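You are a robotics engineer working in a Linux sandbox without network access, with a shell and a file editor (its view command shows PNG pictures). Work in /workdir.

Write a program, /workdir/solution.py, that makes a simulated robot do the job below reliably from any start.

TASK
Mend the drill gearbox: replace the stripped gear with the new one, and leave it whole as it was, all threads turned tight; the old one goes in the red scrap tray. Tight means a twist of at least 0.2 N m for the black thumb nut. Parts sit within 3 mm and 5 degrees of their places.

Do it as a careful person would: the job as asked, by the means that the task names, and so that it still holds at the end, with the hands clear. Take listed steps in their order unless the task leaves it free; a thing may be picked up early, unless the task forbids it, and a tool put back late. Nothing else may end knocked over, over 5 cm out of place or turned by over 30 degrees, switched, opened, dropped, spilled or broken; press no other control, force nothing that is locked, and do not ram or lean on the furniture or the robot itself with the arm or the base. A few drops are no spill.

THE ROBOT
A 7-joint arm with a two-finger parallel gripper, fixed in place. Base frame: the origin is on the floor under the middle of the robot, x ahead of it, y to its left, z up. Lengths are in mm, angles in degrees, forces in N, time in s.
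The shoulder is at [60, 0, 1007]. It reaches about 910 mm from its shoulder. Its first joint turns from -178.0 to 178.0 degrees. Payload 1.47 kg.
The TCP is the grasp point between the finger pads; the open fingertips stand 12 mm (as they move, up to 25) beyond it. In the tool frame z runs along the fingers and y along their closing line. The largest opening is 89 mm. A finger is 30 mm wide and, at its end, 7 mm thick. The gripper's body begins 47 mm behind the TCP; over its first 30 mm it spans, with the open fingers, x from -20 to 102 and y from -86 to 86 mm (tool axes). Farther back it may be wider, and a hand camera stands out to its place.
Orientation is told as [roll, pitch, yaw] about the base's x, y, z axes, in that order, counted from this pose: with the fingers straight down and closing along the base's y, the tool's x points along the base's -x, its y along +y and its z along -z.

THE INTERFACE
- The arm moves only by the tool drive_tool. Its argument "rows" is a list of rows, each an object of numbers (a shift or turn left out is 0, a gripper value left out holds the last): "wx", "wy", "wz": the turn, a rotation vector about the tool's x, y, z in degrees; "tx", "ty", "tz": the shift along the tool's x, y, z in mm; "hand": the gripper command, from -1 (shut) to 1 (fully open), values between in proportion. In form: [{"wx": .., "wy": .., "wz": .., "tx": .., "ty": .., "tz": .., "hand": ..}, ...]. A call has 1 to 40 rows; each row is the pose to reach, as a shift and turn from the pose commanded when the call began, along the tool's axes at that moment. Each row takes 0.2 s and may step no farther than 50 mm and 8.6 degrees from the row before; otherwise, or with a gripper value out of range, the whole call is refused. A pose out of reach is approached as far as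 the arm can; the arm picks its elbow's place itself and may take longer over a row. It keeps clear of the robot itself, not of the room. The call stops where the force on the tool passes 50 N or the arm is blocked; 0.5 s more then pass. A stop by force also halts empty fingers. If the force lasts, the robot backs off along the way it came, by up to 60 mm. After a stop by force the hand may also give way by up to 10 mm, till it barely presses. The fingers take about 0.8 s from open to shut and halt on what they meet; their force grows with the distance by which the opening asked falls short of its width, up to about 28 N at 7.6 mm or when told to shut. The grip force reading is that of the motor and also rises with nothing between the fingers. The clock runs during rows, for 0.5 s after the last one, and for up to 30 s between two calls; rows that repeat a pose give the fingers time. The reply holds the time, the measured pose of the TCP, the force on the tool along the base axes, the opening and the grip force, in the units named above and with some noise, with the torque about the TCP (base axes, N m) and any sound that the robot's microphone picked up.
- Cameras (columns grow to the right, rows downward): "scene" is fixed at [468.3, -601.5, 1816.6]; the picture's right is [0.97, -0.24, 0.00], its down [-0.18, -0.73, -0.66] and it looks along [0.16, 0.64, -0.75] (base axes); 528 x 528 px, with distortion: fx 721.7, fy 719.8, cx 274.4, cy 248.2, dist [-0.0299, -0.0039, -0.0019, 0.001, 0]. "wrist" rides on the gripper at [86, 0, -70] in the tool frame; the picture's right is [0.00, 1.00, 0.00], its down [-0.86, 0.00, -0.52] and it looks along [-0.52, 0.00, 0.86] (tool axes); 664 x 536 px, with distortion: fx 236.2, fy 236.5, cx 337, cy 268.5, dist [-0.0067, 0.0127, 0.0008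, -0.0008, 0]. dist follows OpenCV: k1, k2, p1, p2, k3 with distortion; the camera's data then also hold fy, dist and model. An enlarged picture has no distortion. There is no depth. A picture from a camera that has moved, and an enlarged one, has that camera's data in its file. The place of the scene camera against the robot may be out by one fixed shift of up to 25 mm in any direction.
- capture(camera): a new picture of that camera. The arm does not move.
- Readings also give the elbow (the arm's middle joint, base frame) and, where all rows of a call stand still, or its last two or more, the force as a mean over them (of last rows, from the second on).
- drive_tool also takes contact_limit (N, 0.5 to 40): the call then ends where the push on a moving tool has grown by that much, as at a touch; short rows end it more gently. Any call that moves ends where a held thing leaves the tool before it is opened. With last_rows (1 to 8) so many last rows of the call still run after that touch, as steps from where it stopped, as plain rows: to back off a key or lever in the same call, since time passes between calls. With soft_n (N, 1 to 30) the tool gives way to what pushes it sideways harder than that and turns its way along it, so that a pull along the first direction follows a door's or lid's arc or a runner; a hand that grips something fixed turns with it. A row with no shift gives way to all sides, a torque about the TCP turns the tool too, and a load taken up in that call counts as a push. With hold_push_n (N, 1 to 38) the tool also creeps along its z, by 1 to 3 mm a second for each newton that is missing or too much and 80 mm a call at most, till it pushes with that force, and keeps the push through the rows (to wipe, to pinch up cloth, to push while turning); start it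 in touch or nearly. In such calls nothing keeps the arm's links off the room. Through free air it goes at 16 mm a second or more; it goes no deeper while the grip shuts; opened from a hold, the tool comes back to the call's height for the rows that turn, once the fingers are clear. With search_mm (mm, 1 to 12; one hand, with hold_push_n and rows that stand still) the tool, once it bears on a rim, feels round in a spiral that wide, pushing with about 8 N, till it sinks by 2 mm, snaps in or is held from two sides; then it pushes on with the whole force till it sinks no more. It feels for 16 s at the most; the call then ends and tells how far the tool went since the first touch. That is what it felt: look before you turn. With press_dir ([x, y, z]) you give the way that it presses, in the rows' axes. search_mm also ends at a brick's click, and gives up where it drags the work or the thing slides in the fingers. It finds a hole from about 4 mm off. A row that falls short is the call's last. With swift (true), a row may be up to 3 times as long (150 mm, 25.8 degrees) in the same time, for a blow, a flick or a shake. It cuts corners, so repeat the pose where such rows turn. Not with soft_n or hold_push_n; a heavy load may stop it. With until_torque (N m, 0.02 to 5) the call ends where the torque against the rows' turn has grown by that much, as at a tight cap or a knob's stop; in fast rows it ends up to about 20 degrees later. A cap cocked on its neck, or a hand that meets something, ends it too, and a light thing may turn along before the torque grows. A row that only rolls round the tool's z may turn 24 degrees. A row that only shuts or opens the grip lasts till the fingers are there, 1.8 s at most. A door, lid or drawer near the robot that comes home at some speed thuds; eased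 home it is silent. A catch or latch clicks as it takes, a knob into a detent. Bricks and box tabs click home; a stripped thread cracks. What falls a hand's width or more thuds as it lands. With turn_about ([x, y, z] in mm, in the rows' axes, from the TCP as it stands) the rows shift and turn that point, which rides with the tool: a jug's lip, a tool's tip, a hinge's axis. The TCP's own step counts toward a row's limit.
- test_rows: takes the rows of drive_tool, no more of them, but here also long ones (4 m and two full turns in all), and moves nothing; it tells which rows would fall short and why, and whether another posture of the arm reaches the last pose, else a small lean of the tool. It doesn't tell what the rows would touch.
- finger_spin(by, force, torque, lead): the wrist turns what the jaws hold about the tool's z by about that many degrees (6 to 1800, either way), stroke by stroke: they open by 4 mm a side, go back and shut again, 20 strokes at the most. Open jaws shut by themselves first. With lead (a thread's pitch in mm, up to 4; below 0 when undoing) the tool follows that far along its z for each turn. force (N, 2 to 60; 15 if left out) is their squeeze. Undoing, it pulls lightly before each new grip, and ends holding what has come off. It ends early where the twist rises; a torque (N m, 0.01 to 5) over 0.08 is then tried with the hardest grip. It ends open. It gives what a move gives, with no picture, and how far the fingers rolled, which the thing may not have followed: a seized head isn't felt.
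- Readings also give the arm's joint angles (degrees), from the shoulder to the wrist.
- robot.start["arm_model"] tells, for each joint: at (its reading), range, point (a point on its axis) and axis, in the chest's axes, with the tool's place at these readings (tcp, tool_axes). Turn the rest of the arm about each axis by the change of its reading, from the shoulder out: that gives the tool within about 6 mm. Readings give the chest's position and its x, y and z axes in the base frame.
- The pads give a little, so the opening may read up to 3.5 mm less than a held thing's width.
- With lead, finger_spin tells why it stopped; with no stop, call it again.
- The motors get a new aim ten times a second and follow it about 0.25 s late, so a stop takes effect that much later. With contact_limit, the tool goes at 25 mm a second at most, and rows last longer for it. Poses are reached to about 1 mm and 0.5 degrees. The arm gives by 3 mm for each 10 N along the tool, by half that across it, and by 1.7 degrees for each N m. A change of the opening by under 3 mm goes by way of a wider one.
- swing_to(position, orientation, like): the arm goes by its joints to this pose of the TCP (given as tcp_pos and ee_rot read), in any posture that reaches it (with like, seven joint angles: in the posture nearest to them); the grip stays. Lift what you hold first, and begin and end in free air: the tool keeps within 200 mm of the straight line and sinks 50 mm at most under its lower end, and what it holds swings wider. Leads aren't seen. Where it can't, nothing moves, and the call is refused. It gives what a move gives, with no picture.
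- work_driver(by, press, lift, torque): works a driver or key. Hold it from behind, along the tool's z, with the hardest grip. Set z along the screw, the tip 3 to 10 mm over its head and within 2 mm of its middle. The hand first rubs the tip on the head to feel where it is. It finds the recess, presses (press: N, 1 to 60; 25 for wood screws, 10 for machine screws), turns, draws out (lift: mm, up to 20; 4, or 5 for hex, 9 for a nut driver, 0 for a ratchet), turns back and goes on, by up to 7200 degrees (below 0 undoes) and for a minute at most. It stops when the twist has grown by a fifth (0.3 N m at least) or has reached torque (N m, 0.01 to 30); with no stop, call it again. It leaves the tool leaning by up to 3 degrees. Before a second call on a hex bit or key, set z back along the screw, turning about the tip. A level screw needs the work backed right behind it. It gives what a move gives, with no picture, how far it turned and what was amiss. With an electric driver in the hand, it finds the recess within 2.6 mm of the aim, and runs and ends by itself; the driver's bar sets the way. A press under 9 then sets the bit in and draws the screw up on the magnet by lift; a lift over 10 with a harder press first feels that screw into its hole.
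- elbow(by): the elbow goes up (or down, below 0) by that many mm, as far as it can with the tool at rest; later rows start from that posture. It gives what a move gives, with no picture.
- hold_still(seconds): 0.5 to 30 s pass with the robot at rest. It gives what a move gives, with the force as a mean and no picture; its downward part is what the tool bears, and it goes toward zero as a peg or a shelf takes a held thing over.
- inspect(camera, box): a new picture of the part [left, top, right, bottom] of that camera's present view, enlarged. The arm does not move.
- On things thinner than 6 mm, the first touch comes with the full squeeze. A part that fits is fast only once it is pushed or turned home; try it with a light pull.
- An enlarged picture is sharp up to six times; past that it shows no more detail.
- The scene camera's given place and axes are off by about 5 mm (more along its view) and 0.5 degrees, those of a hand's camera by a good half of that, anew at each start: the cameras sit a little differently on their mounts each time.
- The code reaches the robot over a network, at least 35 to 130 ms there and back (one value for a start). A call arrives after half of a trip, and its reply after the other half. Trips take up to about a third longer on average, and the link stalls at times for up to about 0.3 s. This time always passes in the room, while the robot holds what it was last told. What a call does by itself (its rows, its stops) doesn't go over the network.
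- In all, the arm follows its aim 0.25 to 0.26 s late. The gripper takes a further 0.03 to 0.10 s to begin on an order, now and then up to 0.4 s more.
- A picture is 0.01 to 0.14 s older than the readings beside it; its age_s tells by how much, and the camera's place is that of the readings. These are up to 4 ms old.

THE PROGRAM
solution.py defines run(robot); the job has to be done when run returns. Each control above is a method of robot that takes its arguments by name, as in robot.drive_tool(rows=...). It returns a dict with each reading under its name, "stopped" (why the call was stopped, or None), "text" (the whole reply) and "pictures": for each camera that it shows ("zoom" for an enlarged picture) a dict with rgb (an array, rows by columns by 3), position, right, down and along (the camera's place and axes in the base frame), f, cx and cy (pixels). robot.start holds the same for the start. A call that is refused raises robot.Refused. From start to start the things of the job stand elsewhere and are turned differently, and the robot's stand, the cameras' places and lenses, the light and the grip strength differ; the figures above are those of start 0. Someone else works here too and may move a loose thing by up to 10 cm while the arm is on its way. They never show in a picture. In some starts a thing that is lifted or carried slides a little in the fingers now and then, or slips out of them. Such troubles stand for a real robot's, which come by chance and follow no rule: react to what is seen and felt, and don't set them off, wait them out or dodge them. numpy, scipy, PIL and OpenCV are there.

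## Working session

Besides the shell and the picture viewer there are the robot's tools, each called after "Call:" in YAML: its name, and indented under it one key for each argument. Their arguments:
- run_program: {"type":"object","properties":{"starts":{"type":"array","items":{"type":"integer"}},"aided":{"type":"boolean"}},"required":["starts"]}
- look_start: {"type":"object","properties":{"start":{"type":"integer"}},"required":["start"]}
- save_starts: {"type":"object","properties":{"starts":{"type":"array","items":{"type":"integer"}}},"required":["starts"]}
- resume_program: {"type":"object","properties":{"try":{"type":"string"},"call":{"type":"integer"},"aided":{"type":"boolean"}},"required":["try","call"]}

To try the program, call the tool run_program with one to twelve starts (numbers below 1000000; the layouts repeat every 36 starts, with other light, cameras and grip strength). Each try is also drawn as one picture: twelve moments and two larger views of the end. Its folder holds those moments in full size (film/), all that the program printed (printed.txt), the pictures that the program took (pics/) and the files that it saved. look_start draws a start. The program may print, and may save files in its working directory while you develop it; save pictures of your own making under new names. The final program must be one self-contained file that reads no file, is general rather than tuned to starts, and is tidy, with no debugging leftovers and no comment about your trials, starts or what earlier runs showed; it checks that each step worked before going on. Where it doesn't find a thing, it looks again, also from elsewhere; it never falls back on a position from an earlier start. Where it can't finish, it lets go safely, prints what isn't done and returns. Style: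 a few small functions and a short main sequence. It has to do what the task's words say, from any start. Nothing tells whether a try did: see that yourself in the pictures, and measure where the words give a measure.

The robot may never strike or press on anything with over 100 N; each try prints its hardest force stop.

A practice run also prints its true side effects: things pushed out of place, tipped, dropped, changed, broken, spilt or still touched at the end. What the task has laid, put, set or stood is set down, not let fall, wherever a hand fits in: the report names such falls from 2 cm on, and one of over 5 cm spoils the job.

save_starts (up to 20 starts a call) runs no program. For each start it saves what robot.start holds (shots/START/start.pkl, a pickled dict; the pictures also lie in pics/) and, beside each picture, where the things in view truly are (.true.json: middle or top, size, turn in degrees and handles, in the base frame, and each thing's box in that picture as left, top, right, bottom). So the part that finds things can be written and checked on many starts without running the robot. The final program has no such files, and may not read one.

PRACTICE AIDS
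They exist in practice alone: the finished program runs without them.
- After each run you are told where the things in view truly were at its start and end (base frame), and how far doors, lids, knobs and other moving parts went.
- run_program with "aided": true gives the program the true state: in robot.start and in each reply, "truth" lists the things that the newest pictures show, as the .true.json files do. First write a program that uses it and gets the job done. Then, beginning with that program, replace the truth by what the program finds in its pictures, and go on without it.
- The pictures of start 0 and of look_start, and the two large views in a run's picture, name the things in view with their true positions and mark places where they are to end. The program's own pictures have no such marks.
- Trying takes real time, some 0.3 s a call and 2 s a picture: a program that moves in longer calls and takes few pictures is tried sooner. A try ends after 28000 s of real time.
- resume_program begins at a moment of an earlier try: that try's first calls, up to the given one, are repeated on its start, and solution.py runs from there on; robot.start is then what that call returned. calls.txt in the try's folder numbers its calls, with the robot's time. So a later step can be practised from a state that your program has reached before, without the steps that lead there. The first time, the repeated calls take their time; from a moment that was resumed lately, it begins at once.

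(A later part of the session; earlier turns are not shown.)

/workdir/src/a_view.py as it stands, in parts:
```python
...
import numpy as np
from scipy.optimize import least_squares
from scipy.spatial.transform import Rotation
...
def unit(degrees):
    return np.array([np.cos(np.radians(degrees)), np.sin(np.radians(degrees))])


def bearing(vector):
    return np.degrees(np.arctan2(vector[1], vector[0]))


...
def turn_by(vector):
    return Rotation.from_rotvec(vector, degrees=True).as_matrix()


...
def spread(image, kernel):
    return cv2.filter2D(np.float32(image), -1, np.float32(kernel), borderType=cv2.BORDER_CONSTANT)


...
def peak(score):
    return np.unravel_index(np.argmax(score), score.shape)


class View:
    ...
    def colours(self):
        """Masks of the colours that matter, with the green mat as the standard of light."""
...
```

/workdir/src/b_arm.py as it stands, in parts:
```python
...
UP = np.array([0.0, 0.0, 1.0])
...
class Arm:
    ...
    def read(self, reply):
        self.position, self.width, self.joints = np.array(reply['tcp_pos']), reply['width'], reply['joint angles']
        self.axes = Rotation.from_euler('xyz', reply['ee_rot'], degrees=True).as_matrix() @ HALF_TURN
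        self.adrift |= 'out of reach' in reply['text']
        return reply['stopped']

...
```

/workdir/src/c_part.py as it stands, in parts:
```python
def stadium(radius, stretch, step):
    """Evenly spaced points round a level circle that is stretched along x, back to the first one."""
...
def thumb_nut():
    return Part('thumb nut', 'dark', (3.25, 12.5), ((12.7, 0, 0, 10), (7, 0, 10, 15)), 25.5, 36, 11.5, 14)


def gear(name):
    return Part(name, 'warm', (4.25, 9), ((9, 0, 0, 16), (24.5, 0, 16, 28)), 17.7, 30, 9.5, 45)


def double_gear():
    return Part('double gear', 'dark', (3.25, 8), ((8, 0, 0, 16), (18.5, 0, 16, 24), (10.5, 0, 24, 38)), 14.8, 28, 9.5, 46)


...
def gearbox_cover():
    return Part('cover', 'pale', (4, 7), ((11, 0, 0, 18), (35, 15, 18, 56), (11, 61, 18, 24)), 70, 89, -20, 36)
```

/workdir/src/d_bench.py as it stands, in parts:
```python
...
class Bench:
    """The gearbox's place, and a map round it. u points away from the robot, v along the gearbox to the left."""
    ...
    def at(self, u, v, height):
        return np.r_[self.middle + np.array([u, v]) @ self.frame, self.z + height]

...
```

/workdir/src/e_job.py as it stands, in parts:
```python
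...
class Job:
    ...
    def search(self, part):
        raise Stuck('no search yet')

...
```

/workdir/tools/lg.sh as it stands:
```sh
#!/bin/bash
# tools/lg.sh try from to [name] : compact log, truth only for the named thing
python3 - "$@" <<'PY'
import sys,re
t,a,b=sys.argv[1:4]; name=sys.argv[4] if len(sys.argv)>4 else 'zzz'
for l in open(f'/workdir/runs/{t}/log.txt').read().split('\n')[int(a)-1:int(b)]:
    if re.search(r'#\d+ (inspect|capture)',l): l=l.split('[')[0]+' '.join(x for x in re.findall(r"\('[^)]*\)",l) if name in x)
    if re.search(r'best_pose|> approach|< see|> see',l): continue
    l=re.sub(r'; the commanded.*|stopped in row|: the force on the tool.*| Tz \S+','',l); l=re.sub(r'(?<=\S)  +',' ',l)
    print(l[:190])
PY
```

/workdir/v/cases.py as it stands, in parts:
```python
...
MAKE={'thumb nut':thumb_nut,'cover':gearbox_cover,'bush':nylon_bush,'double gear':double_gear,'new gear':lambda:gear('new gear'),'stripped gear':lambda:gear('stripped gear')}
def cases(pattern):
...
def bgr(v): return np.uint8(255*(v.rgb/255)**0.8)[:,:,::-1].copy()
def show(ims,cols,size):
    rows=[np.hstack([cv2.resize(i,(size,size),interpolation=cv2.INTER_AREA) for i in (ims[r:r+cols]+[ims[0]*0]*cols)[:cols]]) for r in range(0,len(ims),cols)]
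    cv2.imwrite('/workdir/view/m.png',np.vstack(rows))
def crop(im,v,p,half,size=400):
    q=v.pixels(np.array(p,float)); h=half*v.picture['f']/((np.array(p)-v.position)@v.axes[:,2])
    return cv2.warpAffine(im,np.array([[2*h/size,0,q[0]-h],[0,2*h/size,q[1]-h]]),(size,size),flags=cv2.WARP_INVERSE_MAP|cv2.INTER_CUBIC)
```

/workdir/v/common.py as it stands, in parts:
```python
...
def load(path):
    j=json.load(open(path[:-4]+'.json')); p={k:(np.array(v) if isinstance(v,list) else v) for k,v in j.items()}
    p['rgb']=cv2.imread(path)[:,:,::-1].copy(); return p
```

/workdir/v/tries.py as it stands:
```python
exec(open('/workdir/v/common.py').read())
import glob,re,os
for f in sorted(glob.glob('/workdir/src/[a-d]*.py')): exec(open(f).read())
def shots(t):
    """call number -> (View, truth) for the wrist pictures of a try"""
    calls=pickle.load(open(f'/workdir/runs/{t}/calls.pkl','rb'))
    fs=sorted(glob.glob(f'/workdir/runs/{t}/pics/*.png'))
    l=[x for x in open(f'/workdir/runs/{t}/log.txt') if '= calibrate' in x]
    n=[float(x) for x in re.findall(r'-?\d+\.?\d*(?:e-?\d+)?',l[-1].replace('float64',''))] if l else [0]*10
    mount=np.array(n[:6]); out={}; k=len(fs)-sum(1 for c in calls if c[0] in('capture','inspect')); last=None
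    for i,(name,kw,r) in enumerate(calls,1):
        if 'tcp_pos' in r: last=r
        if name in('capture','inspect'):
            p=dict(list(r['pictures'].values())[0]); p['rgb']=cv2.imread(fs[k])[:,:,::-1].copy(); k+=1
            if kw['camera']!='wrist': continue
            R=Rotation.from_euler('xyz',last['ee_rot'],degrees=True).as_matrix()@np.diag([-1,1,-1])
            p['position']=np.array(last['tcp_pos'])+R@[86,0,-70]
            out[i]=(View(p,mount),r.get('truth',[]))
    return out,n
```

```bash
cd /workdir && cat > v/t33.py <<'E'
exec(open('/workdir/v/cases.py').read())
import collections
by=collections.defaultdict(list)
for c in cases('02[78]_*'):
    n=c['fit']; b=Bench(np.array(n[6:8]),n[8]+90,n[9]); t=c['truth']; uv=b.frame@(np.array(t['centre'][:2])-b.middle)
    if c['kind']!='start': by[c['name']].append(f"{c['id'][4:]}:{c['kind']}({uv[0]:.0f},{uv[1]:.0f},{t['centre'][2]-740:.0f})t{t['tilt']}")
for k,v in by.items(): print(k,' '.join(v))
E
python3 v/t33.py; tools/lg.sh 028_start1 196 215 | grep -v -E "capture|inspect" | cut -c1-170 | tail -8; grep -c "None" runs/028_*/notes.txt | tr '\n' ' '
```

```text
thumb nut 0_0:near(73,-42,7)t180 3_0:near(0,-61,141)t0 3_1:near(-150,-103,13)t90 1_0:mat0(12,-158,7)t0 1_1:near(0,61,141)t0 15_0:near(-87,-78,7)t180 17_1:mat60(109,186,7)t180 2_0:near(10,-117,13)t90 2_1:near(-0,61,141)t0 4_0:near(79,-33,7)t180 4_1:mat30(74,178,7)t0 5_0:near(36,-204,9)t24 5_1:near(-56,-42,13)t90 6_0:mat60(-160,-15,7)t180 6_1:mat0(121,167,13)t90 7_0:mat30(135,-31,7)t180 9_0:near(-15,-28,136)t180 9_1:mat60(-125,-103,7)t180
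new gear 0_3:mat0(-165,195,14)t0 3_3:mat0(91,-93,14)t0 15_3:mat60(-128,224,14)t0 17_3:mat60(-23,174,16)t132 2_4:mat0(-116,-72,14)t0 4_4:mat0(-134,121,14)t0 5_3:mat60(-84,153,14)t0 6_4:mat0(-70,195,14)t0 9_4:mat60(-150,1,14)t0
bush 0_4:near(0,15,112)t0 3_4:mat0(143,181,9)t90 15_4:mat0(146,274,9)t90 2_5:mat60(-190,45,6)t180 5_4:mat60(-26,240,9)t90 7_4:mat30(178,244,9)t90 9_5:mat0(37,-192,6)t0
double gear 0_5:near(0,-19,97)t0 3_5:near(-23,-12,107)t63 15_5:near(0,-18,97)t0 17_5:mat30(67,-189,17)t122 5_5:near(0,-18,97)t0 6_6:mat0(105,210,18)t46 7_5:near(-0,-19,97)t0 9_6:mat0(-71,196,19)t0
stripped gear 0_6:near(0,15,92)t0 17_6:near(-12,-5,107)t69 2_7:mat0(-147,-3,14)t0 4_7:mat60(28,212,14)t0 5_6:near(126,63,14)t0 6_7:mat60(-166,-126,16)t131 9_7:mat0(21,154,14)t0
cover 15_6:near(1,-5,139)t2 17_7:near(7,20,129)t29 2_2:mat0(-174,105,28)t0 2_8:near(-18,77,101)t55 4_2:mat60(-181,-71,28)t180 5_7:near(113,-12,29)t143 6_2:mat30(-167,76,28)t180 7_2:mat60(137,-271,35)t90
runs/028_start1/notes.txt:0 runs/028_start15/notes.txt:1 runs/028_start17/notes.txt:2 runs/028_start2/notes.txt:1 runs/028_start4/notes.txt:2 runs/028_start5/notes.txt:0 runs/028_start6/notes.txt:1 runs/028_start7/notes.txt:1 runs/028_start9/notes.txt:1 
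```

```bash
cd /workdir && cat > src/c_pose.py <<'E'


class Matcher:
    """Compares a part's edges and colour with one view, at a scale of so many mm to a pixel."""

    def __init__(self, part, view, place, step):
        self.part, self.view, self.step = part, view, step
        self.scale = min((place - view.position) @ view.axes[:, 2] / view.picture['f'] / step, 1)
        shrink = dict(dsize=None, fx=self.scale, fy=self.scale, interpolation=cv2.INTER_AREA)
        gy, gx = np.gradient(cv2.GaussianBlur(cv2.resize(np.sqrt(view.rgb + 4), **shrink), (0, 0), BLUR), axis=(0, 1))
        edges = ((gx + 1j * gy) ** 2).sum(-1) / ((gx * gx + gy * gy).sum(-1) + SOFT)
        self.features = np.dstack([edges.real, edges.imag, cv2.resize(np.float32(view.colours[part.colour]), **shrink)])
        loops = [stadium(radius, stretch, 2 * step) - depth * UP for radius, stretch, *depths in part.drums for depth in depths]
        loops += [stadium(part.rings[0], 0, 2 * step) - depth * UP for depth in (0, part.height)]
        self.rims = np.vstack([np.stack([loop[:-1], loop[1:]], 1) for loop in loops])
        self.core = np.vstack([stadium(0.75 * radius, stretch, 5 * step) - (top + foot) / 2 * UP for radius, stretch, top, foot in part.drums])

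    def pixels(self, points):
        return (self.view.pixels(points) + 0.5) * self.scale - 0.5

    def visible_edges(self, eye):
        """Short pieces of the rims and flanks that an eye at this place in the part's frame sees."""
        pieces = [self.rims]
        for (radius, stretch, top, foot), side in product(self.part.drums, (90, -90)):
            out = unit(bearing(eye) + side)
            line = np.r_[radius * out + [stretch * np.sign(out[0]), 0], 0] - np.outer(np.linspace(top, foot, 5), UP)
            pieces.append(np.stack([line[:-1], line[1:]], 1))
        pieces = np.vstack(pieces)
        toward = eye / np.linalg.norm(eye) * self.part.radius
        x, y, z = (pieces.mean(1) + np.geomspace(0.06, 2, 10)[:, None, None] * toward).T
        hidden = [(np.hypot(np.maximum(np.abs(x) - stretch, 0), y) < radius - 0.4) & (top < -z) & (-z < foot)
                  for radius, stretch, top, foot in self.part.drums]
        return pieces[~np.any(hidden, (0, 2))]

    def marks(self, place, axes):
        """The pixels that tell of the part in that pose, and the weights of the features there."""
        ends = self.pixels(place + self.visible_edges((self.view.position - place) @ axes) @ axes.T)
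        run = (ends[:, 1] - ends[:, 0]) @ [1, 1j]
        edges = -run * run / (abs(run) + 1e-9) / abs(run).sum()
        weights = np.vstack([np.c_[edges.real, edges.imag, 0 * edges.real], np.full((len(self.core), 3), [0, 0, TINT / len(self.core)])])
        return np.vstack([ends.mean(1), self.pixels(place + self.core @ axes.T)]), weights

    def score(self, place, axes):
        pixels, weights = self.marks(place, axes)
        return (cv2.remap(np.float32(self.features), np.float32(pixels[None]), None, cv2.INTER_LINEAR)[0] * weights).sum() - TINT

    def score_map(self, place, axes):
        """The score for the part shifted so that its place falls on each pixel."""
        pixels, weights = self.marks(place, axes)
        offsets = np.rint(pixels - self.pixels(place)).astype(int)
        half = np.abs(offsets).max()
        kernel = np.zeros((2 * half + 1, 2 * half + 1, 3))
        np.add.at(kernel, (offsets[:, 1] + half, offsets[:, 0] + half), weights)
        return sum(spread(self.features[..., k], kernel[..., k]) for k in range(3)) - TINT


BLUR, SOFT, TINT = 1.0, 0.03, 0.3


def attitudes(part):
    """Ways in which the part can be turned, about 13 degrees apart."""
    for tilt in np.arange(0, 181, 12):
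        for heading in np.linspace(0, 360, int(28 * np.sin(np.radians(tilt))) + 1, endpoint=False):
            for spin in (0,) if part.round else range(0, 180, 12):
                yield turn_by([0, 0, heading]) @ turn_by([0, tilt, 0]) @ turn_by([0, 0, spin])


def agreed(scores):
    """The mean of the views' scores without the worst, as something may stand in its way."""
    return (np.sum(scores, 0) - np.min(scores, 0)) / (len(scores) - 1)


def locate(part, views, guess, reach):
    """The pose that fits the views best, with the part's middle within reach of the guess: score, place, axes."""
    step = part.radius / 13
    matchers = [Matcher(part, view, guess, step) for view in views]
    ticks = np.arange(-reach, reach + 1, 1.2 * step)
    shifts = np.stack(np.meshgrid(ticks, ticks, ticks[::2]), -1).reshape(len(ticks), -1, 3)
    rough = []
    for axes in attitudes(part):
        place = guess + axes[:, 2] * part.height / 2
        moved = [np.float32(m.pixels(guess + shifts) - m.pixels(guess) + m.pixels(place)) for m in matchers]
        score = agreed([cv2.remap(m.score_map(place, axes), pixels, None, cv2.INTER_LINEAR) for m, pixels in zip(matchers, moved)])
        rough.append((score.max(), guess + shifts[peak(score)], axes))
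    matchers, fine = [Matcher(part, view, guess, min(step, 1.6)) for view in views], []
    for _, middle, axes in sorted(rough, key=lambda pose: -pose[0])[:8]:
        def pose(change):
            turned = turn_by(change[3:] * 4) @ axes
            return middle + change[:3] * step + turned[:, 2] * part.height / 2, turned
        fit = minimize(lambda change: -agreed([m.score(*pose(change)) for m in matchers]), np.zeros(6), method='Nelder-Mead',
                       options=dict(initial_simplex=np.eye(7, 6) * 1.5 - 0.3, maxfev=200, xatol=0.1, fatol=0.002))
        fine.append((-fit.fun, *pose(fit.x)))
    return max(fine, key=lambda pose: pose[0])
E
sed -i 's/from scipy.optimize import least_squares/from scipy.optimize import least_squares, minimize/' src/a_view.py
cat > v/t34.py <<'E'
exec(open('/workdir/v/cases.py').read())
import time
cv2.setNumThreads(1)
def draw(part,v,place,axes,mid):
    m=Matcher(part,v,place,part.radius/13); im=bgr(v)
    for e in v.pixels(place+m.visible_edges((v.position-place)@axes)@axes.T): cv2.line(im,tuple(np.int32(e[0]*16)),tuple(np.int32(e[1]*16)),(0,0,255),1,cv2.LINE_AA,4)
    return crop(im,v,mid,part.radius*1.3+6)
if __name__=='__main__':
    ims=[]; out={}
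    for c in cases('02[78]_*'):
        if not re.search(sys.argv[1],c['name']+' '+c['id'][4:]+' '+c['kind']): continue
        part=MAKE[c['name']](); t0=time.time(); t=c['truth']
        s,place,axes=locate(part,c['close'],c['guess'],20)
        mid=place-axes[:,2]*part.height/2; tilt=np.degrees(np.arccos(axes[2,2].clip(-1,1)))
        bad=np.linalg.norm(mid-t['centre'])>4 or (abs(tilt-t['tilt'])>12 and not(c['name']=='bush' and abs(180-tilt-t['tilt'])<12))
        print(f"{c['id'][4:]:5}{c['name'][:6]:7}s{s:.2f} e{np.round(mid-t['centre']).astype(int)} t{tilt:.0f}/{t['tilt']} {time.time()-t0:.0f}s",'BAD' if bad else '',flush=True)
        out[c['id']]=(s,place,axes)
        if len(sys.argv)>2: ims+=[draw(part,v,place,axes,t['centre']) for v in c['close']]
    if ims: show(ims,4,280)
    old=pickle.load(open('/workdir/v/poses.pkl','rb')) if os.path.exists('/workdir/v/poses.pkl') else {}
    pickle.dump({**old,**out},open('/workdir/v/poses.pkl','wb'))
E
python3 v/t34.py 'nut 3_1|gear 3_5|gear 17_3|gear 6_6' draw
```

```text
3_1  thumb  s0.53 e[-1  0  0] t90/90 5s 
3_5  double s0.43 e[ 1 -1 -1] t63/63 4s 
17_3 new ge s0.79 e[-1  0  0] t134/132 3s 
6_6  double s0.57 e[-3  1  0] t47/46 4s 
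```

View /workdir/view/m.png

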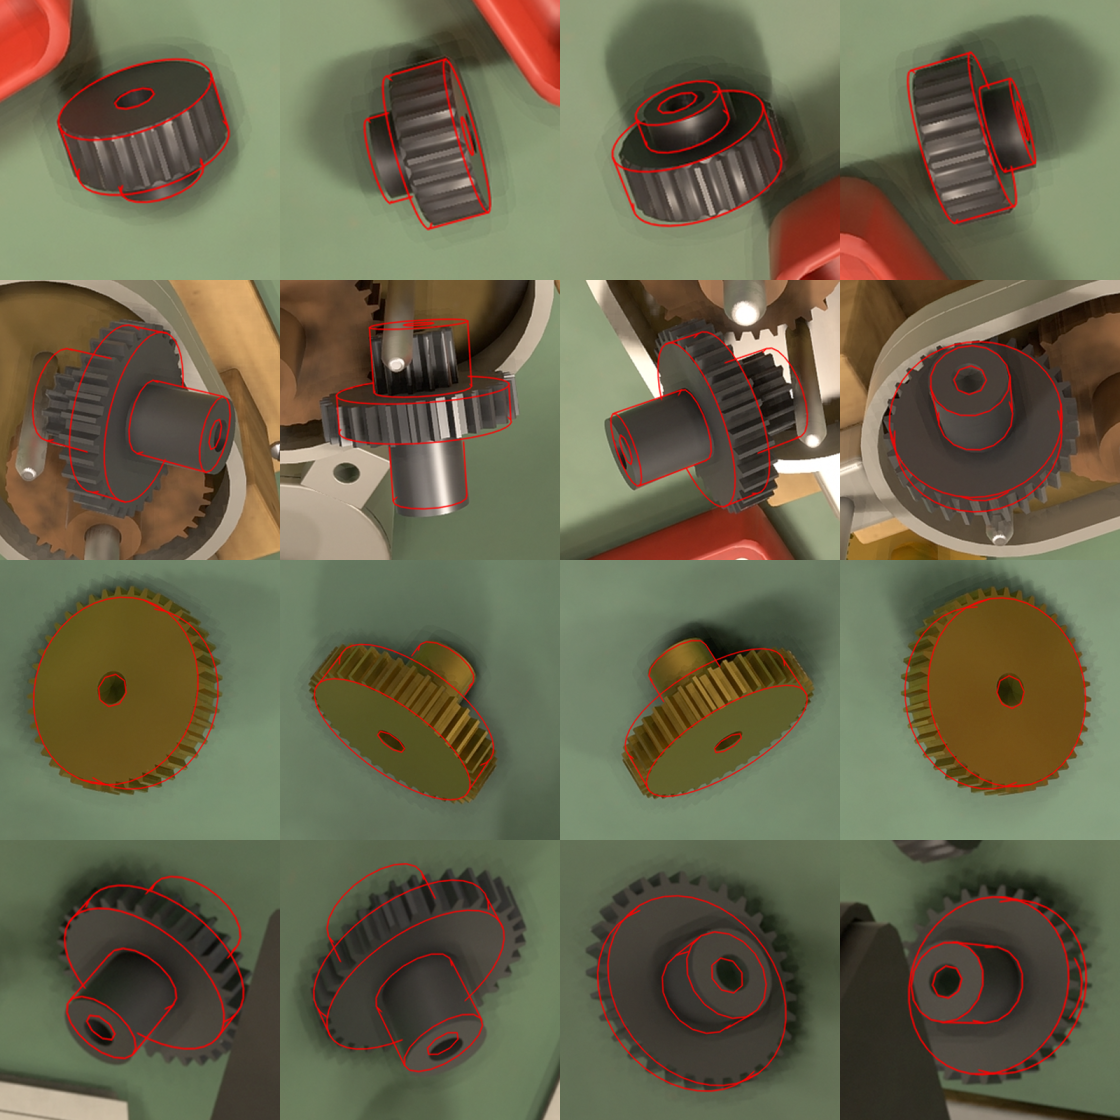

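```bash
cd /workdir && (python3 v/t34.py 'nut|bush' > /tmp/a.txt & python3 v/t34.py 'gear' > /tmp/b.txt; wait); cat /tmp/a.txt /tmp/b.txt | sed 's/  */ /g' | paste - - - | cut -c1-170
```

```text
0_0 thumb s0.80 e[-2 2 -2] t17/180 5s BAD	0_4 bush s0.92 e[0 1 0] t1/0 6s 	3_0 thumb s0.85 e[0 0 1] t1/0 5s 
3_1 thumb s0.53 e[-1 0 0] t90/90 5s 	3_4 bush s0.84 e[ 0 3 -4] t89/90 7s BAD	1_0 thumb s0.82 e[ 0 -1 2] t9/0 6s 
1_1 thumb s0.84 e[0 1 1] t3/0 6s 	15_0 thumb s0.80 e[-1 -1 -1] t11/180 6s BAD	15_4 bush s0.77 e[-1 -1 1] t92/90 12s 
17_1 thumb s0.80 e[-1 -2 -2] t14/180 6s BAD	2_0 thumb s0.52 e[ 1 -1 -3] t10/90 6s BAD	2_1 thumb s0.86 e[0 0 1] t1/0 5s 
2_5 bush s0.90 e[1 0 1] t180/180 9s 	4_0 thumb s0.79 e[-1 -2 -1] t17/180 7s BAD	4_1 thumb s0.80 e[-1 1 1] t12/0 7s 
5_0 thumb s0.78 e[ 0 -1 0] t25/24 7s 	5_1 thumb s0.37 e[-2 -2 5] t83/90 7s BAD	5_4 bush s0.87 e[0 0 0] t90/90 10s 
6_0 thumb s0.77 e[ 0 2 -1] t14/180 7s BAD	6_1 thumb s0.74 e[-1 0 1] t91/90 7s 	7_0 thumb s0.81 e[-2 2 0] t16/180 7s BAD
7_4 bush s0.84 e[1 1 2] t85/90 12s 	9_0 thumb s0.78 e[ 0 1 -8] t14/180 6s BAD	9_1 thumb s0.80 e[ 0 2 -1] t17/180 6s BAD
9_5 bush s0.92 e[0 0 1] t178/0 9s 	0_2 new ge s0.86 e[ -2 0 -16] t174/0 4s BAD	0_3 new ge s0.86 e[ 0 -1 -16] t175/0 4s BAD
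0_5 double s0.63 e[ 0 1 -1] t5/0 5s 	0_6 stripp s0.54 e[ 8 4 -18] t160/0 4s BAD	3_2 new ge s0.85 e[ -1 0 -17] t179/0 4s BAD
3_3 new ge s0.82 e[ -1 1 -15] t178/0 4s BAD	3_5 double s0.43 e[ 1 -1 -1] t63/63 5s 	15_2 new ge s0.88 e[ 0 0 -15] t177/0 4s BAD
15_3 new ge s0.88 e[ -1 1 -15] t178/0 4s BAD	15_5 double s0.63 e[ 1 0 -1] t3/0 5s 	17_2 new ge s0.86 e[ 0 1 -16] t178/0 4s BAD
17_3 new ge s0.79 e[-1 0 0] t134/132 5s 	17_5 double s0.53 e[-1 1 0] t121/122 6s 	17_6 stripp s0.47 e[0 2 0] t73/69 4s 
2_3 new ge s0.87 e[ 1 0 -15] t178/0 4s BAD	2_4 new ge s0.86 e[ 0 0 -15] t179/0 4s BAD	2_7 stripp s0.76 e[ -1 -1 -17] t176/0 4s BAD
4_3 new ge s0.88 e[ 0 -1 -15] t176/0 4s BAD	4_4 new ge s0.86 e[ 1 0 -14] t179/0 4s BAD	4_7 stripp s0.77 e[ 0 1 -17] t176/0 5s BAD
5_2 new ge s0.82 e[ -1 2 -19] t178/0 5s BAD	5_3 new ge s0.87 e[ -1 0 -17] t178/0 5s BAD	5_5 double s0.61 e[ 0 0 -4] t175/0 6s BAD
5_6 stripp s0.76 e[ -1 1 -17] t175/0 5s BAD	6_3 new ge s0.88 e[ -1 0 -15] t177/0 5s BAD	6_4 new ge s0.87 e[ 0 0 -18] t174/0 5s BAD
6_6 double s0.57 e[-3 1 0] t47/46 7s 	6_7 stripp s0.80 e[0 0 1] t134/131 5s 	7_3 new ge s0.87 e[ 0 0 -18] t175/0 4s BAD
7_5 double s0.65 e[ 1 0 -1] t2/0 6s 	9_3 new ge s0.86 e[ 0 1 -16] t178/0 5s BAD	9_4 new ge s0.82 e[ 0 0 -15] t178/0 5s BAD
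9_6 double s0.68 e[ 0 0 -1] t178/0 6s BAD	9_7 stripp s0.76 e[ 2 2 -15] t175/0 5s BAD	
```

```bash
cd /workdir && python3 - <<'E'
s=open('src/c_pose.py').read()
s=s.replace('''        self.features = np.dstack([edges.real, edges.imag, cv2.resize(np.float32(view.colours[part.colour]), **shrink)])
''','''        colour = cv2.resize(np.float32(view.colours[part.colour]), **shrink)
        self.features = np.float32(np.dstack([edges.real, edges.imag, colour - 1, np.ones_like(colour)]))
''')
s=s.replace('''        run = (ends[:, 1] - ends[:, 0]) @ [1, 1j]
        edges = -run * run / (abs(run) + 1e-9) / abs(run).sum()
        weights = np.vstack([np.c_[edges.real, edges.imag, 0 * edges.real], np.full((len(self.core), 3), [0, 0, TINT / len(self.core)])])
''','''        run = (ends[:, 1] - ends[:, 0]) @ [1, 1j] * self.step / (10 * self.part.radius)
        edges = -run * run / (abs(run) + 1e-9)
        weights = np.vstack([np.c_[edges.real, edges.imag, 0 * abs(run), -TAU * abs(run)], np.full((len(self.core), 4), [0, 0, TINT / len(self.core), 0])])
''')
s=s.replace("np.float32(self.features), np.float32(pixels[None]), None, cv2.INTER_LINEAR)[0] * weights).sum() - TINT","self.features, np.float32(pixels[None]), None, cv2.INTER_LINEAR)[0] * weights).sum()")
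s=s.replace("2 * half + 1, 3))","2 * half + 1, 4))").replace("for k in range(3)) - TINT","for k in range(3)) + weights[:, 3].sum()").replace("BLUR, SOFT, TINT = 1.0, 0.03, 0.3","BLUR, SOFT, TINT, TAU = 1.0, 0.03, 0.3, 0.25")
open('src/c_pose.py','w').write(s)
E
cat > v/t35.py <<'E'
exec(open('/workdir/v/cases.py').read())
cv2.setNumThreads(1)
P=pickle.load(open('/workdir/v/poses.pkl','rb'))
name=sys.argv[1]
spec={'nut':('thumb nut',[12.7,9,6.5],lambda a:((a[0],0,0,a[1]),(a[2],0,a[1],15)),['3_1','6_1','5_0','0_0','4_1']),
'gear':('new gear',[9,17,24.5],lambda a:((a[0],0,0,a[1]),(a[2],0,a[1],28)),['17_3','6_7','17_6','0_3','2_7']),
'double':('double gear',[8,16,18.5,25,9.5],lambda a:((a[0],0,0,a[1]),(a[2],0,a[1],a[3]),(a[4],0,a[3],38)),['3_5','17_5','6_6','9_6'])}[name]
cs=[c for c in cases('02[78]_*') if c['id'][4:] in spec[3]]
def make(a):
    p=MAKE[spec[0]](); p.drums=spec[2](a); return p
poses=[]
for c in cs:
    t=c['truth']; h=MAKE[spec[0]]().height
    ax=P[c['id']][2] if 5<t['tilt']<175 else turn_by([0,t['tilt'],0]); poses.append((np.array(t['centre'])+ax[:,2]*h/2,ax))
a=np.array(spec[1],float); step=0.6 if name=='nut' else 1.1
def ms(a,c): return [Matcher(make(a),v,np.array(c['truth']['centre']),step) for v in c['close']]
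def best(a):
    tot=0
    for k,c in enumerate(cs):
        M=ms(a,c); p,ax=poses[k]
        f=minimize(lambda x:-agreed([m.score(p+x[:3],turn_by(x[3:]*3)@ax) for m in M]),np.zeros(6),method='Nelder-Mead',options=dict(initial_simplex=np.eye(7,6)*.8-.1,maxfev=70))
        tot-=f.fun; yield -f.fun,(p+f.x[:3],turn_by(f.x[3:]*3)@ax)
for it in range(2):
    r=list(best(a)); poses=[x[1] for x in r]; cur=sum(x[0] for x in r)
    for k in range(len(a)):
        for d in (.75,-.75):
            while True:
                b=a.copy(); b[k]+=d/(it+1); r=list(best(b)); s=sum(x[0] for x in r)
                if s<=cur+.003: break
                a,cur,poses=b,s,[x[1] for x in r]
print(name,a,[round(x[0],2) for x in r])
E
(python3 v/t35.py nut; python3 v/t35.py gear) & python3 v/t35.py double; wait
cat > v/t36.py <<'E'
exec(open('/workdir/v/cases.py').read())
ims=[]
for c in cases('02[78]_*'):
    if c['name']=='cover' and c['id'][4:] in ('2_2','4_2','7_2'):
        ims+=[crop(bgr(v),v,c['truth']['centre'],85) for v in c['close']]
show(ims,4,300)
E
python3 v/t36.py
```

```text
nut [12.7   9.75  6.88] [np.float64(0.75), np.float64(0.4), np.float64(0.61), np.float64(0.65), np.float64(0.55)]
double [ 8.75 19.   20.75 26.12  8.75] [np.float64(0.4), np.float64(0.63), np.float64(0.74), np.float64(0.66)]
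gear [ 9.   17.38 26.38] [np.float64(0.78), np.float64(0.61), np.float64(0.37), np.float64(0.83), np.float64(0.59)]
```

View /workdir/view/m.png

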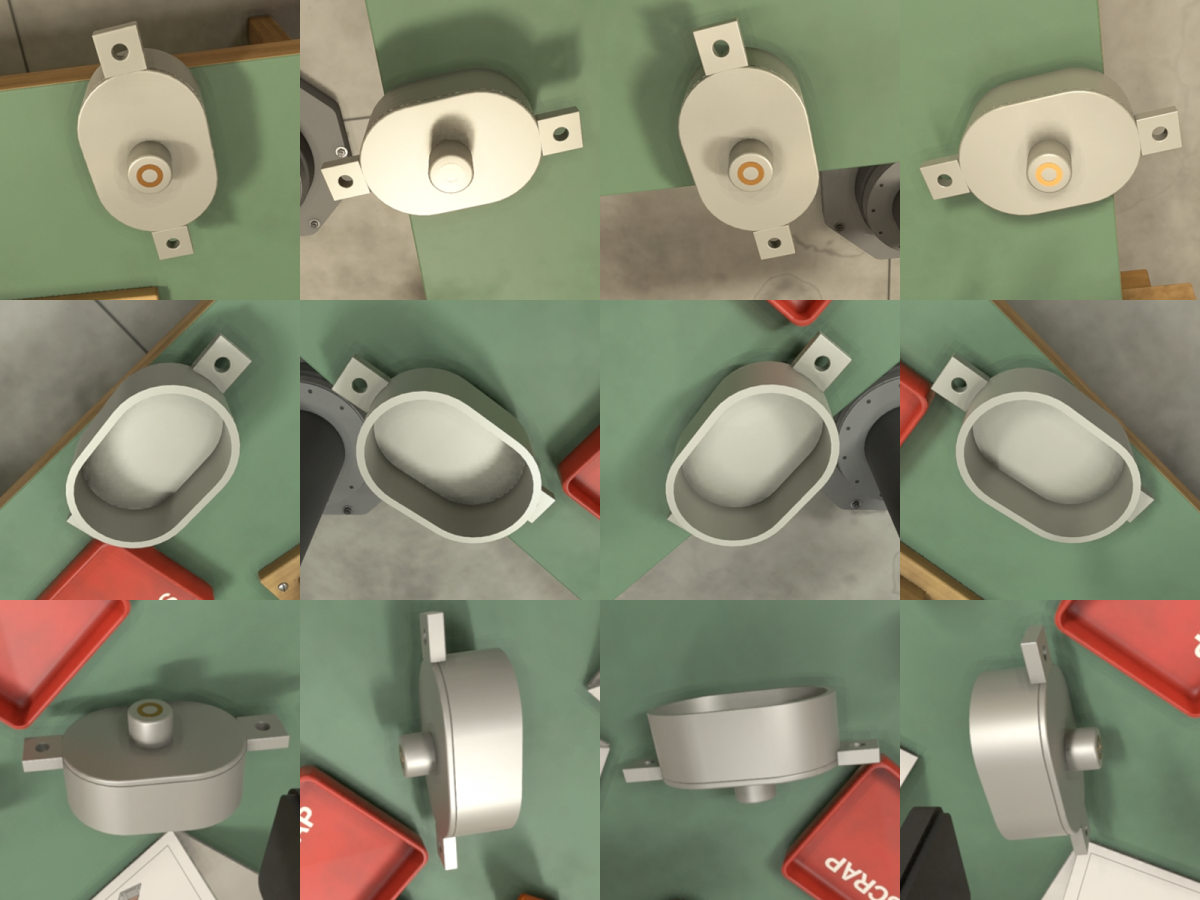

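```bash
cd /workdir && python3 - <<'E'
s=open('src/c_part.py').read()
s=s.replace("((12.7, 0, 0, 10), (7, 0, 10, 15))","((12.7, 0, 0, 9.5), (6.7, 0, 9.5, 15))").replace("((9, 0, 0, 16), (24.5, 0, 16, 28))","((9, 0, 0, 18), (25, 0, 18, 28))")
s=s.replace("((8, 0, 0, 16), (18.5, 0, 16, 24), (10.5, 0, 24, 38))","((8, 0, 0, 18), (19.3, 0, 18, 26), (9, 0, 26, 38))").replace("(11, 61, 18, 24)","(11, 62, 18.5, 24)")
open('src/c_part.py','w').write(s)
E
(python3 v/t34.py 'nut|bush|cover (15|17|2)_' > /tmp/a.txt & python3 v/t34.py 'gear|cover [4567]' > /tmp/b.txt; wait); cat /tmp/a.txt /tmp/b.txt | sort -k2,2 -s | sed 's/  */ /g' | paste - - - | cut -c1-170
```

```text
0_4 bush s0.88 e[0 1 0] t1/0 8s 	3_4 bush s0.72 e[ 0 3 -4] t88/90 8s BAD	2_5 bush s0.89 e[1 0 1] t178/180 9s 
5_4 bush s0.68 e[0 0 0] t90/90 10s 	7_4 bush s0.76 e[1 1 2] t94/90 12s 	9_5 bush s0.93 e[0 0 1] t179/0 10s 
2_2 cover s0.28 e[ -1 -1 -17] t177/0 34s BAD	2_8 cover s0.21 e[0 0 1] t53/55 30s 	4_2 cover s0.39 e[ 0 -1 1] t179/180 36s 
5_7 cover s0.39 e[ 0 -1 1] t145/143 35s 	6_2 cover s0.43 e[0 0 2] t178/180 31s 	7_2 cover s0.37 e[0 0 2] t90/90 36s 
0_5 double s0.63 e[ 0 0 -4] t177/0 6s BAD	3_5 double s0.35 e[0 0 0] t63/63 6s 	5_5 double s0.60 e[ 1 -1 -4] t177/0 6s BAD
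6_6 double s0.63 e[-3 0 2] t48/46 6s 	7_5 double s0.66 e[ 0 0 -2] t178/0 6s BAD	9_6 double s0.65 e[ 0 -2 2] t5/0 6s 
0_2 new ge s0.77 e[-1 0 -1] t5/0 4s 	0_3 new ge s0.76 e[ 0 0 -1] t1/0 4s 	3_2 new ge s0.80 e[-1 0 -1] t4/0 4s 
3_3 new ge s0.76 e[ 0 0 -1] t3/0 4s 	2_3 new ge s0.80 e[0 0 0] t2/0 4s 	2_4 new ge s0.79 e[ 1 -1 2] t2/0 5s 
4_3 new ge s0.80 e[ 1 1 -1] t2/0 5s 	4_4 new ge s0.78 e[ 1 -1 -2] t3/0 4s 	5_2 new ge s0.76 e[-1 0 -1] t4/0 4s 
5_3 new ge s0.80 e[ 0 -1 -2] t2/0 5s 	6_3 new ge s0.81 e[-1 0 -1] t1/0 4s 	6_4 new ge s0.83 e[-1 1 1] t3/0 4s 
7_3 new ge s0.82 e[0 0 0] t2/0 5s 	9_3 new ge s0.79 e[0 0 0] t1/0 4s 	9_4 new ge s0.73 e[ 0 0 -1] t1/0 5s 
0_6 stripp s0.32 e[ 0 7 -20] t163/0 4s BAD	2_7 stripp s0.75 e[ 1 0 -1] t1/0 5s 	4_7 stripp s0.71 e[-1 1 -1] t2/0 5s 
5_6 stripp s0.71 e[ 0 0 -1] t1/0 5s 	6_7 stripp s0.62 e[-2 -3 -2] t154/131 5s BAD	9_7 stripp s0.73 e[1 1 0] t3/0 5s 
0_0 thumb s0.75 e[-2 2 2] t169/180 7s 	3_0 thumb s0.71 e[-1 0 1] t2/0 6s 	3_1 thumb s0.36 e[-1 1 0] t93/90 6s 
1_0 thumb s0.67 e[ 0 -1 1] t9/0 6s 	1_1 thumb s0.73 e[0 1 1] t3/0 6s 	2_0 thumb s0.34 e[ 3 0 -1] t78/90 7s 
2_1 thumb s0.75 e[-1 0 1] t3/0 6s 	4_0 thumb s0.75 e[-1 1 2] t167/180 7s BAD	4_1 thumb s0.65 e[-1 1 1] t7/0 7s 
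5_0 thumb s0.68 e[0 0 0] t23/24 8s 	5_1 thumb s0.14 e[-1 0 -1] t89/90 7s 	6_0 thumb s0.74 e[0 1 2] t169/180 7s 
6_1 thumb s0.59 e[-2 0 1] t89/90 7s 	7_0 thumb s0.85 e[0 2 3] t169/180 7s 	9_0 thumb s0.81 e[ 0 0 -1] t178/180 7s 
9_1 thumb s0.79 e[-1 1 2] t169/180 7s 	15_4 bush s0.64 e[-1 -1 1] t91/90 12s 	15_6 cover s0.20 e[ -1 -1 -19] t179/2 34s BAD
17_7 cover s0.26 e[-1 1 -1] t26/29 35s 	15_5 double s0.65 e[0 0 1] t2/0 5s 	17_5 double s0.52 e[0 0 0] t123/122 6s 
15_2 new ge s0.79 e[-1 0 -2] t1/0 4s 	15_3 new ge s0.80 e[ 0 -1 0] t2/0 4s 	17_2 new ge s0.82 e[ 1 0 -1] t2/0 4s 
17_3 new ge s0.61 e[0 0 1] t133/132 5s 	17_6 stripp s0.33 e[ 0 1 -1] t71/69 5s 	15_0 thumb s0.75 e[1 1 5] t165/180 6s BAD
17_1 thumb s0.85 e[ 1 -2 0] t165/180 7s BAD		
```

```bash
cd /workdir && cat > src/c_pose.py <<'E'


class Matcher:
    """Compares a part's edges and colour with one view, at a scale of so many mm to a pixel."""

    def __init__(self, part, view, place, step):
        self.part, self.view, self.step = part, view, step
        self.scale = min((place - view.position) @ view.axes[:, 2] / view.picture['f'] / step, 1)
        shrink = dict(dsize=None, fx=self.scale, fy=self.scale, interpolation=cv2.INTER_AREA)
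        mat = view.colours['mat']
        shadowless = np.where(mat[..., None], (view.rgb[mat].sum(0) + 1) / (mat.sum() + 1), view.rgb) if FLATTEN else view.rgb
        gy, gx = np.gradient(cv2.GaussianBlur(cv2.resize(np.sqrt(shadowless + 4), **shrink), (0, 0), BLUR), axis=(0, 1))
        edges = ((gx + 1j * gy) ** 2).sum(-1) / ((gx * gx + gy * gy).sum(-1) + SOFT)
        colour = cv2.resize(np.float32(view.colours[part.colour]), **shrink)
        self.features = np.float32(np.dstack([edges.real, edges.imag, colour - 1, np.ones_like(colour)]))
        loops = [stadium(radius, stretch, 2 * step) - depth * UP for radius, stretch, *depths in part.drums for depth in depths]
        loops += [stadium(part.rings[0], 0, 2 * step) - depth * UP for depth in (0, part.height)]
        self.rims = np.vstack([np.stack([loop[:-1], loop[1:]], 1) for loop in loops])
        self.core = np.vstack([stadium(0.75 * radius, stretch, 5 * step) - (top + foot) / 2 * UP for radius, stretch, top, foot in part.drums])

    def pixels(self, points):
        return (self.view.pixels(points) + 0.5) * self.scale - 0.5

    def visible_edges(self, eye):
        """Short pieces of the rims and flanks that an eye at this place in the part's frame sees."""
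        pieces = [self.rims]
        for (radius, stretch, top, foot), side in product(self.part.drums, (90, -90)):
            out = unit(bearing(eye) + side)
            line = np.r_[radius * out + [stretch * np.sign(out[0]), 0], 0] - np.outer(np.linspace(top, foot, 5), UP)
            pieces.append(np.stack([line[:-1], line[1:]], 1))
        pieces = np.vstack(pieces)
        toward = eye / np.linalg.norm(eye) * self.part.radius
        x, y, z = (pieces.mean(1) + np.geomspace(0.06, 2, 10)[:, None, None] * toward).T
        hidden = [(np.hypot(np.maximum(np.abs(x) - stretch, 0), y) < radius - 0.4) & (top < -z) & (-z < foot)
                  for radius, stretch, top, foot in self.part.drums]
        return pieces[~np.any(hidden, (0, 2))]

    def marks(self, place, axes):
        """The pixels that tell of the part in that pose, and the weights of the features there."""
        ends = self.pixels(place + self.visible_edges((self.view.position - place) @ axes) @ axes.T)
        run = (ends[:, 1] - ends[:, 0]) @ [1, 1j] * self.step / (10 * self.part.radius)
        edges = -run * run / (abs(run) + 1e-9)
        weights = np.vstack([np.c_[edges.real, edges.imag, 0 * abs(run), -TAU * abs(run)], np.full((len(self.core), 4), [0, 0, TINT / len(self.core), 0])])
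        return np.vstack([ends.mean(1), self.pixels(place + self.core @ axes.T)]), weights

    def score(self, place, axes):
        pixels, weights = self.marks(place, axes)
        return (cv2.remap(self.features, np.float32(pixels[None]), None, cv2.INTER_LINEAR)[0] * weights).sum()

    def score_map(self, place, axes):
        """The score for the part shifted so that its place falls on each pixel."""
        pixels, weights = self.marks(place, axes)
        offsets = np.rint(pixels - self.pixels(place)).astype(int)
        half = np.abs(offsets).max()
        kernel = np.zeros((2 * half + 1, 2 * half + 1, 4))
        np.add.at(kernel, (offsets[:, 1] + half, offsets[:, 0] + half), weights)
        return sum(spread(self.features[..., k], kernel[..., k]) for k in range(3)) + weights[:, 3].sum()


BLUR, SOFT, TINT, TAU, FLATTEN, FINE, WORST = 1.0, 0.03, 0.3, 0.25, 1, 24, 0


def attitudes(part):
    """Ways in which the part can be turned, about 13 degrees apart."""
    for tilt in np.arange(0, 181, 12):
        for heading in np.linspace(0, 360, int(28 * np.sin(np.radians(tilt))) + 1, endpoint=False):
            for spin in (0,) if part.round else range(0, 180, 12):
                yield turn_by([0, 0, heading]) @ turn_by([0, tilt, 0]) @ turn_by([0, 0, spin])


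def agreed(scores):
    """The mean of the views' scores without the worst, as something may stand in its way."""
    return (np.sum(scores, 0) - (1 - WORST) * np.min(scores, 0)) / (len(scores) - 1 + WORST)


def rough_poses(part, views, guess, reach):
    """The few best, distinct poses on a grid round the guess: middle and axes."""
    step = part.radius / 13
    matchers = [Matcher(part, view, guess, step) for view in views]
    ticks = np.arange(-reach, reach + 1, 1.2 * step)
    shifts = np.stack(np.meshgrid(ticks, ticks, ticks[::2]), -1).reshape(len(ticks), -1, 3)
    moves, poses, chosen = [m.pixels(guess + shifts) - m.pixels(guess) for m in matchers], [], []
    for axes in attitudes(part):
        place = guess + axes[:, 2] * part.height / 2
        score = agreed([cv2.remap(m.score_map(place, axes), np.float32(m.pixels(place) + move), None, cv2.INTER_LINEAR)
                        for m, move in zip(matchers, moves)])
        poses.append((score.max(), guess + shifts[peak(score)], axes))
    for _, middle, axes in sorted(poses, key=lambda pose: -pose[0]):
        if len(chosen) < 6 and all(axes[:, 2] @ other[:, 2] < 0.93 for _, other in chosen):
            chosen.append((middle, axes))
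    return chosen


def refine(part, views, middle, axes):
    """The pose nearby that fits the views best: score, place, axes."""
    def posed(change):
        turned = turn_by(change[3:] * 4) @ axes
        return middle + change[:3] * part.radius / 13 + turned[:, 2] * part.height / 2, turned

    change = np.zeros(6)
    for step in (part.radius / 13, part.radius / FINE):
        matchers = [Matcher(part, view, middle, step) for view in views]
        fit = minimize(lambda change: -agreed([m.score(*posed(change)) for m in matchers]), change, method='Nelder-Mead',
                       options=dict(initial_simplex=change + np.eye(7, 6) - 0.2, maxfev=150, xatol=0.1, fatol=0.002))
        change = fit.x
    return -fit.fun, *posed(change)


def locate(part, views, guess, reach):
    """The pose that fits the views best, with the part's middle within reach of the guess: score, place, axes."""
    return max((refine(part, views, *pose) for pose in rough_poses(part, views, guess, reach)), key=lambda pose: pose[0])
E
cat > v/t37.py <<'E'
exec(open('/workdir/v/cases.py').read())
from multiprocessing import Pool
cv2.setNumThreads(1)
C=[c for c in cases('02[78]_*') if re.search(sys.argv[1],c['name']+' '+c['id'][4:]+' '+c['kind']) and c['id'][4:]!='3_4']
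for c in C:
    del c['wide']
    for v in c['close']: v.rgb=v.rgb.astype(np.float32)
def one(job):
    k,setting=job; exec(setting,globals()); c=C[k]; part=MAKE[c['name']](); t=c['truth']
    R=[refine(part,c['close'],*p) for p in rough_poses(part,c['close'],c['guess'],20)]
    R.sort(key=lambda r:-r[0]); s,place,axes=R[0]
    second=max([r[0] for r in R if (abs if c['name']=='bush' else float)(r[2][:,2]@axes[:,2])<0.8]+[0])
    mid=place-axes[:,2]*part.height/2; tilt=np.degrees(np.arccos(axes[2,2].clip(-1,1)))
    dt=abs(tilt-t['tilt']); dt=min(dt,abs(180-tilt-t['tilt'])) if c['name']=='bush' else dt
    return c['id'][4:],c['name'][:3],s,second,np.linalg.norm(mid-t['centre']),dt,place,axes
for setting in sys.argv[2:]:
    with Pool(2) as p: r=p.map(one,[(k,setting) for k in range(len(C))],1)
    good=[x for x in r if x[4]<4 and x[5]<12]
    print(setting,f'| {len(good)}/{len(r)} e{np.mean([x[4] for x in good]):.1f} t{np.mean([x[5] for x in good]):.1f} margin{np.percentile([x[2]-x[3] for x in good],[5,25,50]).round(2)} s{np.percentile([x[2] for x in good],[0,10,50]).round(2)}',' '.join(f'{x[1]}{x[0]}:e{x[4]:.0f}t{x[5]:.0f}' for x in r if x not in good),flush=True)
    pickle.dump(r,open('/workdir/v/last.pkl','wb'))
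E
timeout 570 python3 v/t37.py 'nut (0_0|3_1|2_0|4_|5_|15_|17_)|double|stripp.* (0_6|6_7|17_6|2_7)|new gear (17_3|0_3)|bush (0|5)' 'FLATTEN=0' 'FLATTEN=1' 'SOFT=0.1' 'SOFT=0.1;TAU=0.1;FINE=30'
```

```text
FLATTEN=0 | 22/25 e1.2 t2.1 margin[0.08 0.14 0.19] s[0.16 0.32 0.46] thu0_0:e3t13 str0_6:e22t160 str6_7:e2t19
FLATTEN=1 | 23/25 e1.0 t2.1 margin[0.06 0.12 0.18] s[0.06 0.31 0.5 ] str0_6:e18t161 thu4_1:e3t23
SOFT=0.1 | 24/25 e0.9 t1.9 margin[0.07 0.13 0.19] s[0.03 0.26 0.38] str0_6:e18t161
SOFT=0.1;TAU=0.1;FINE=30 | 23/25 e1.0 t2.1 margin[0.09 0.13 0.22] s[0.2  0.41 0.49] str0_6:e19t158 str6_7:e5t18
```

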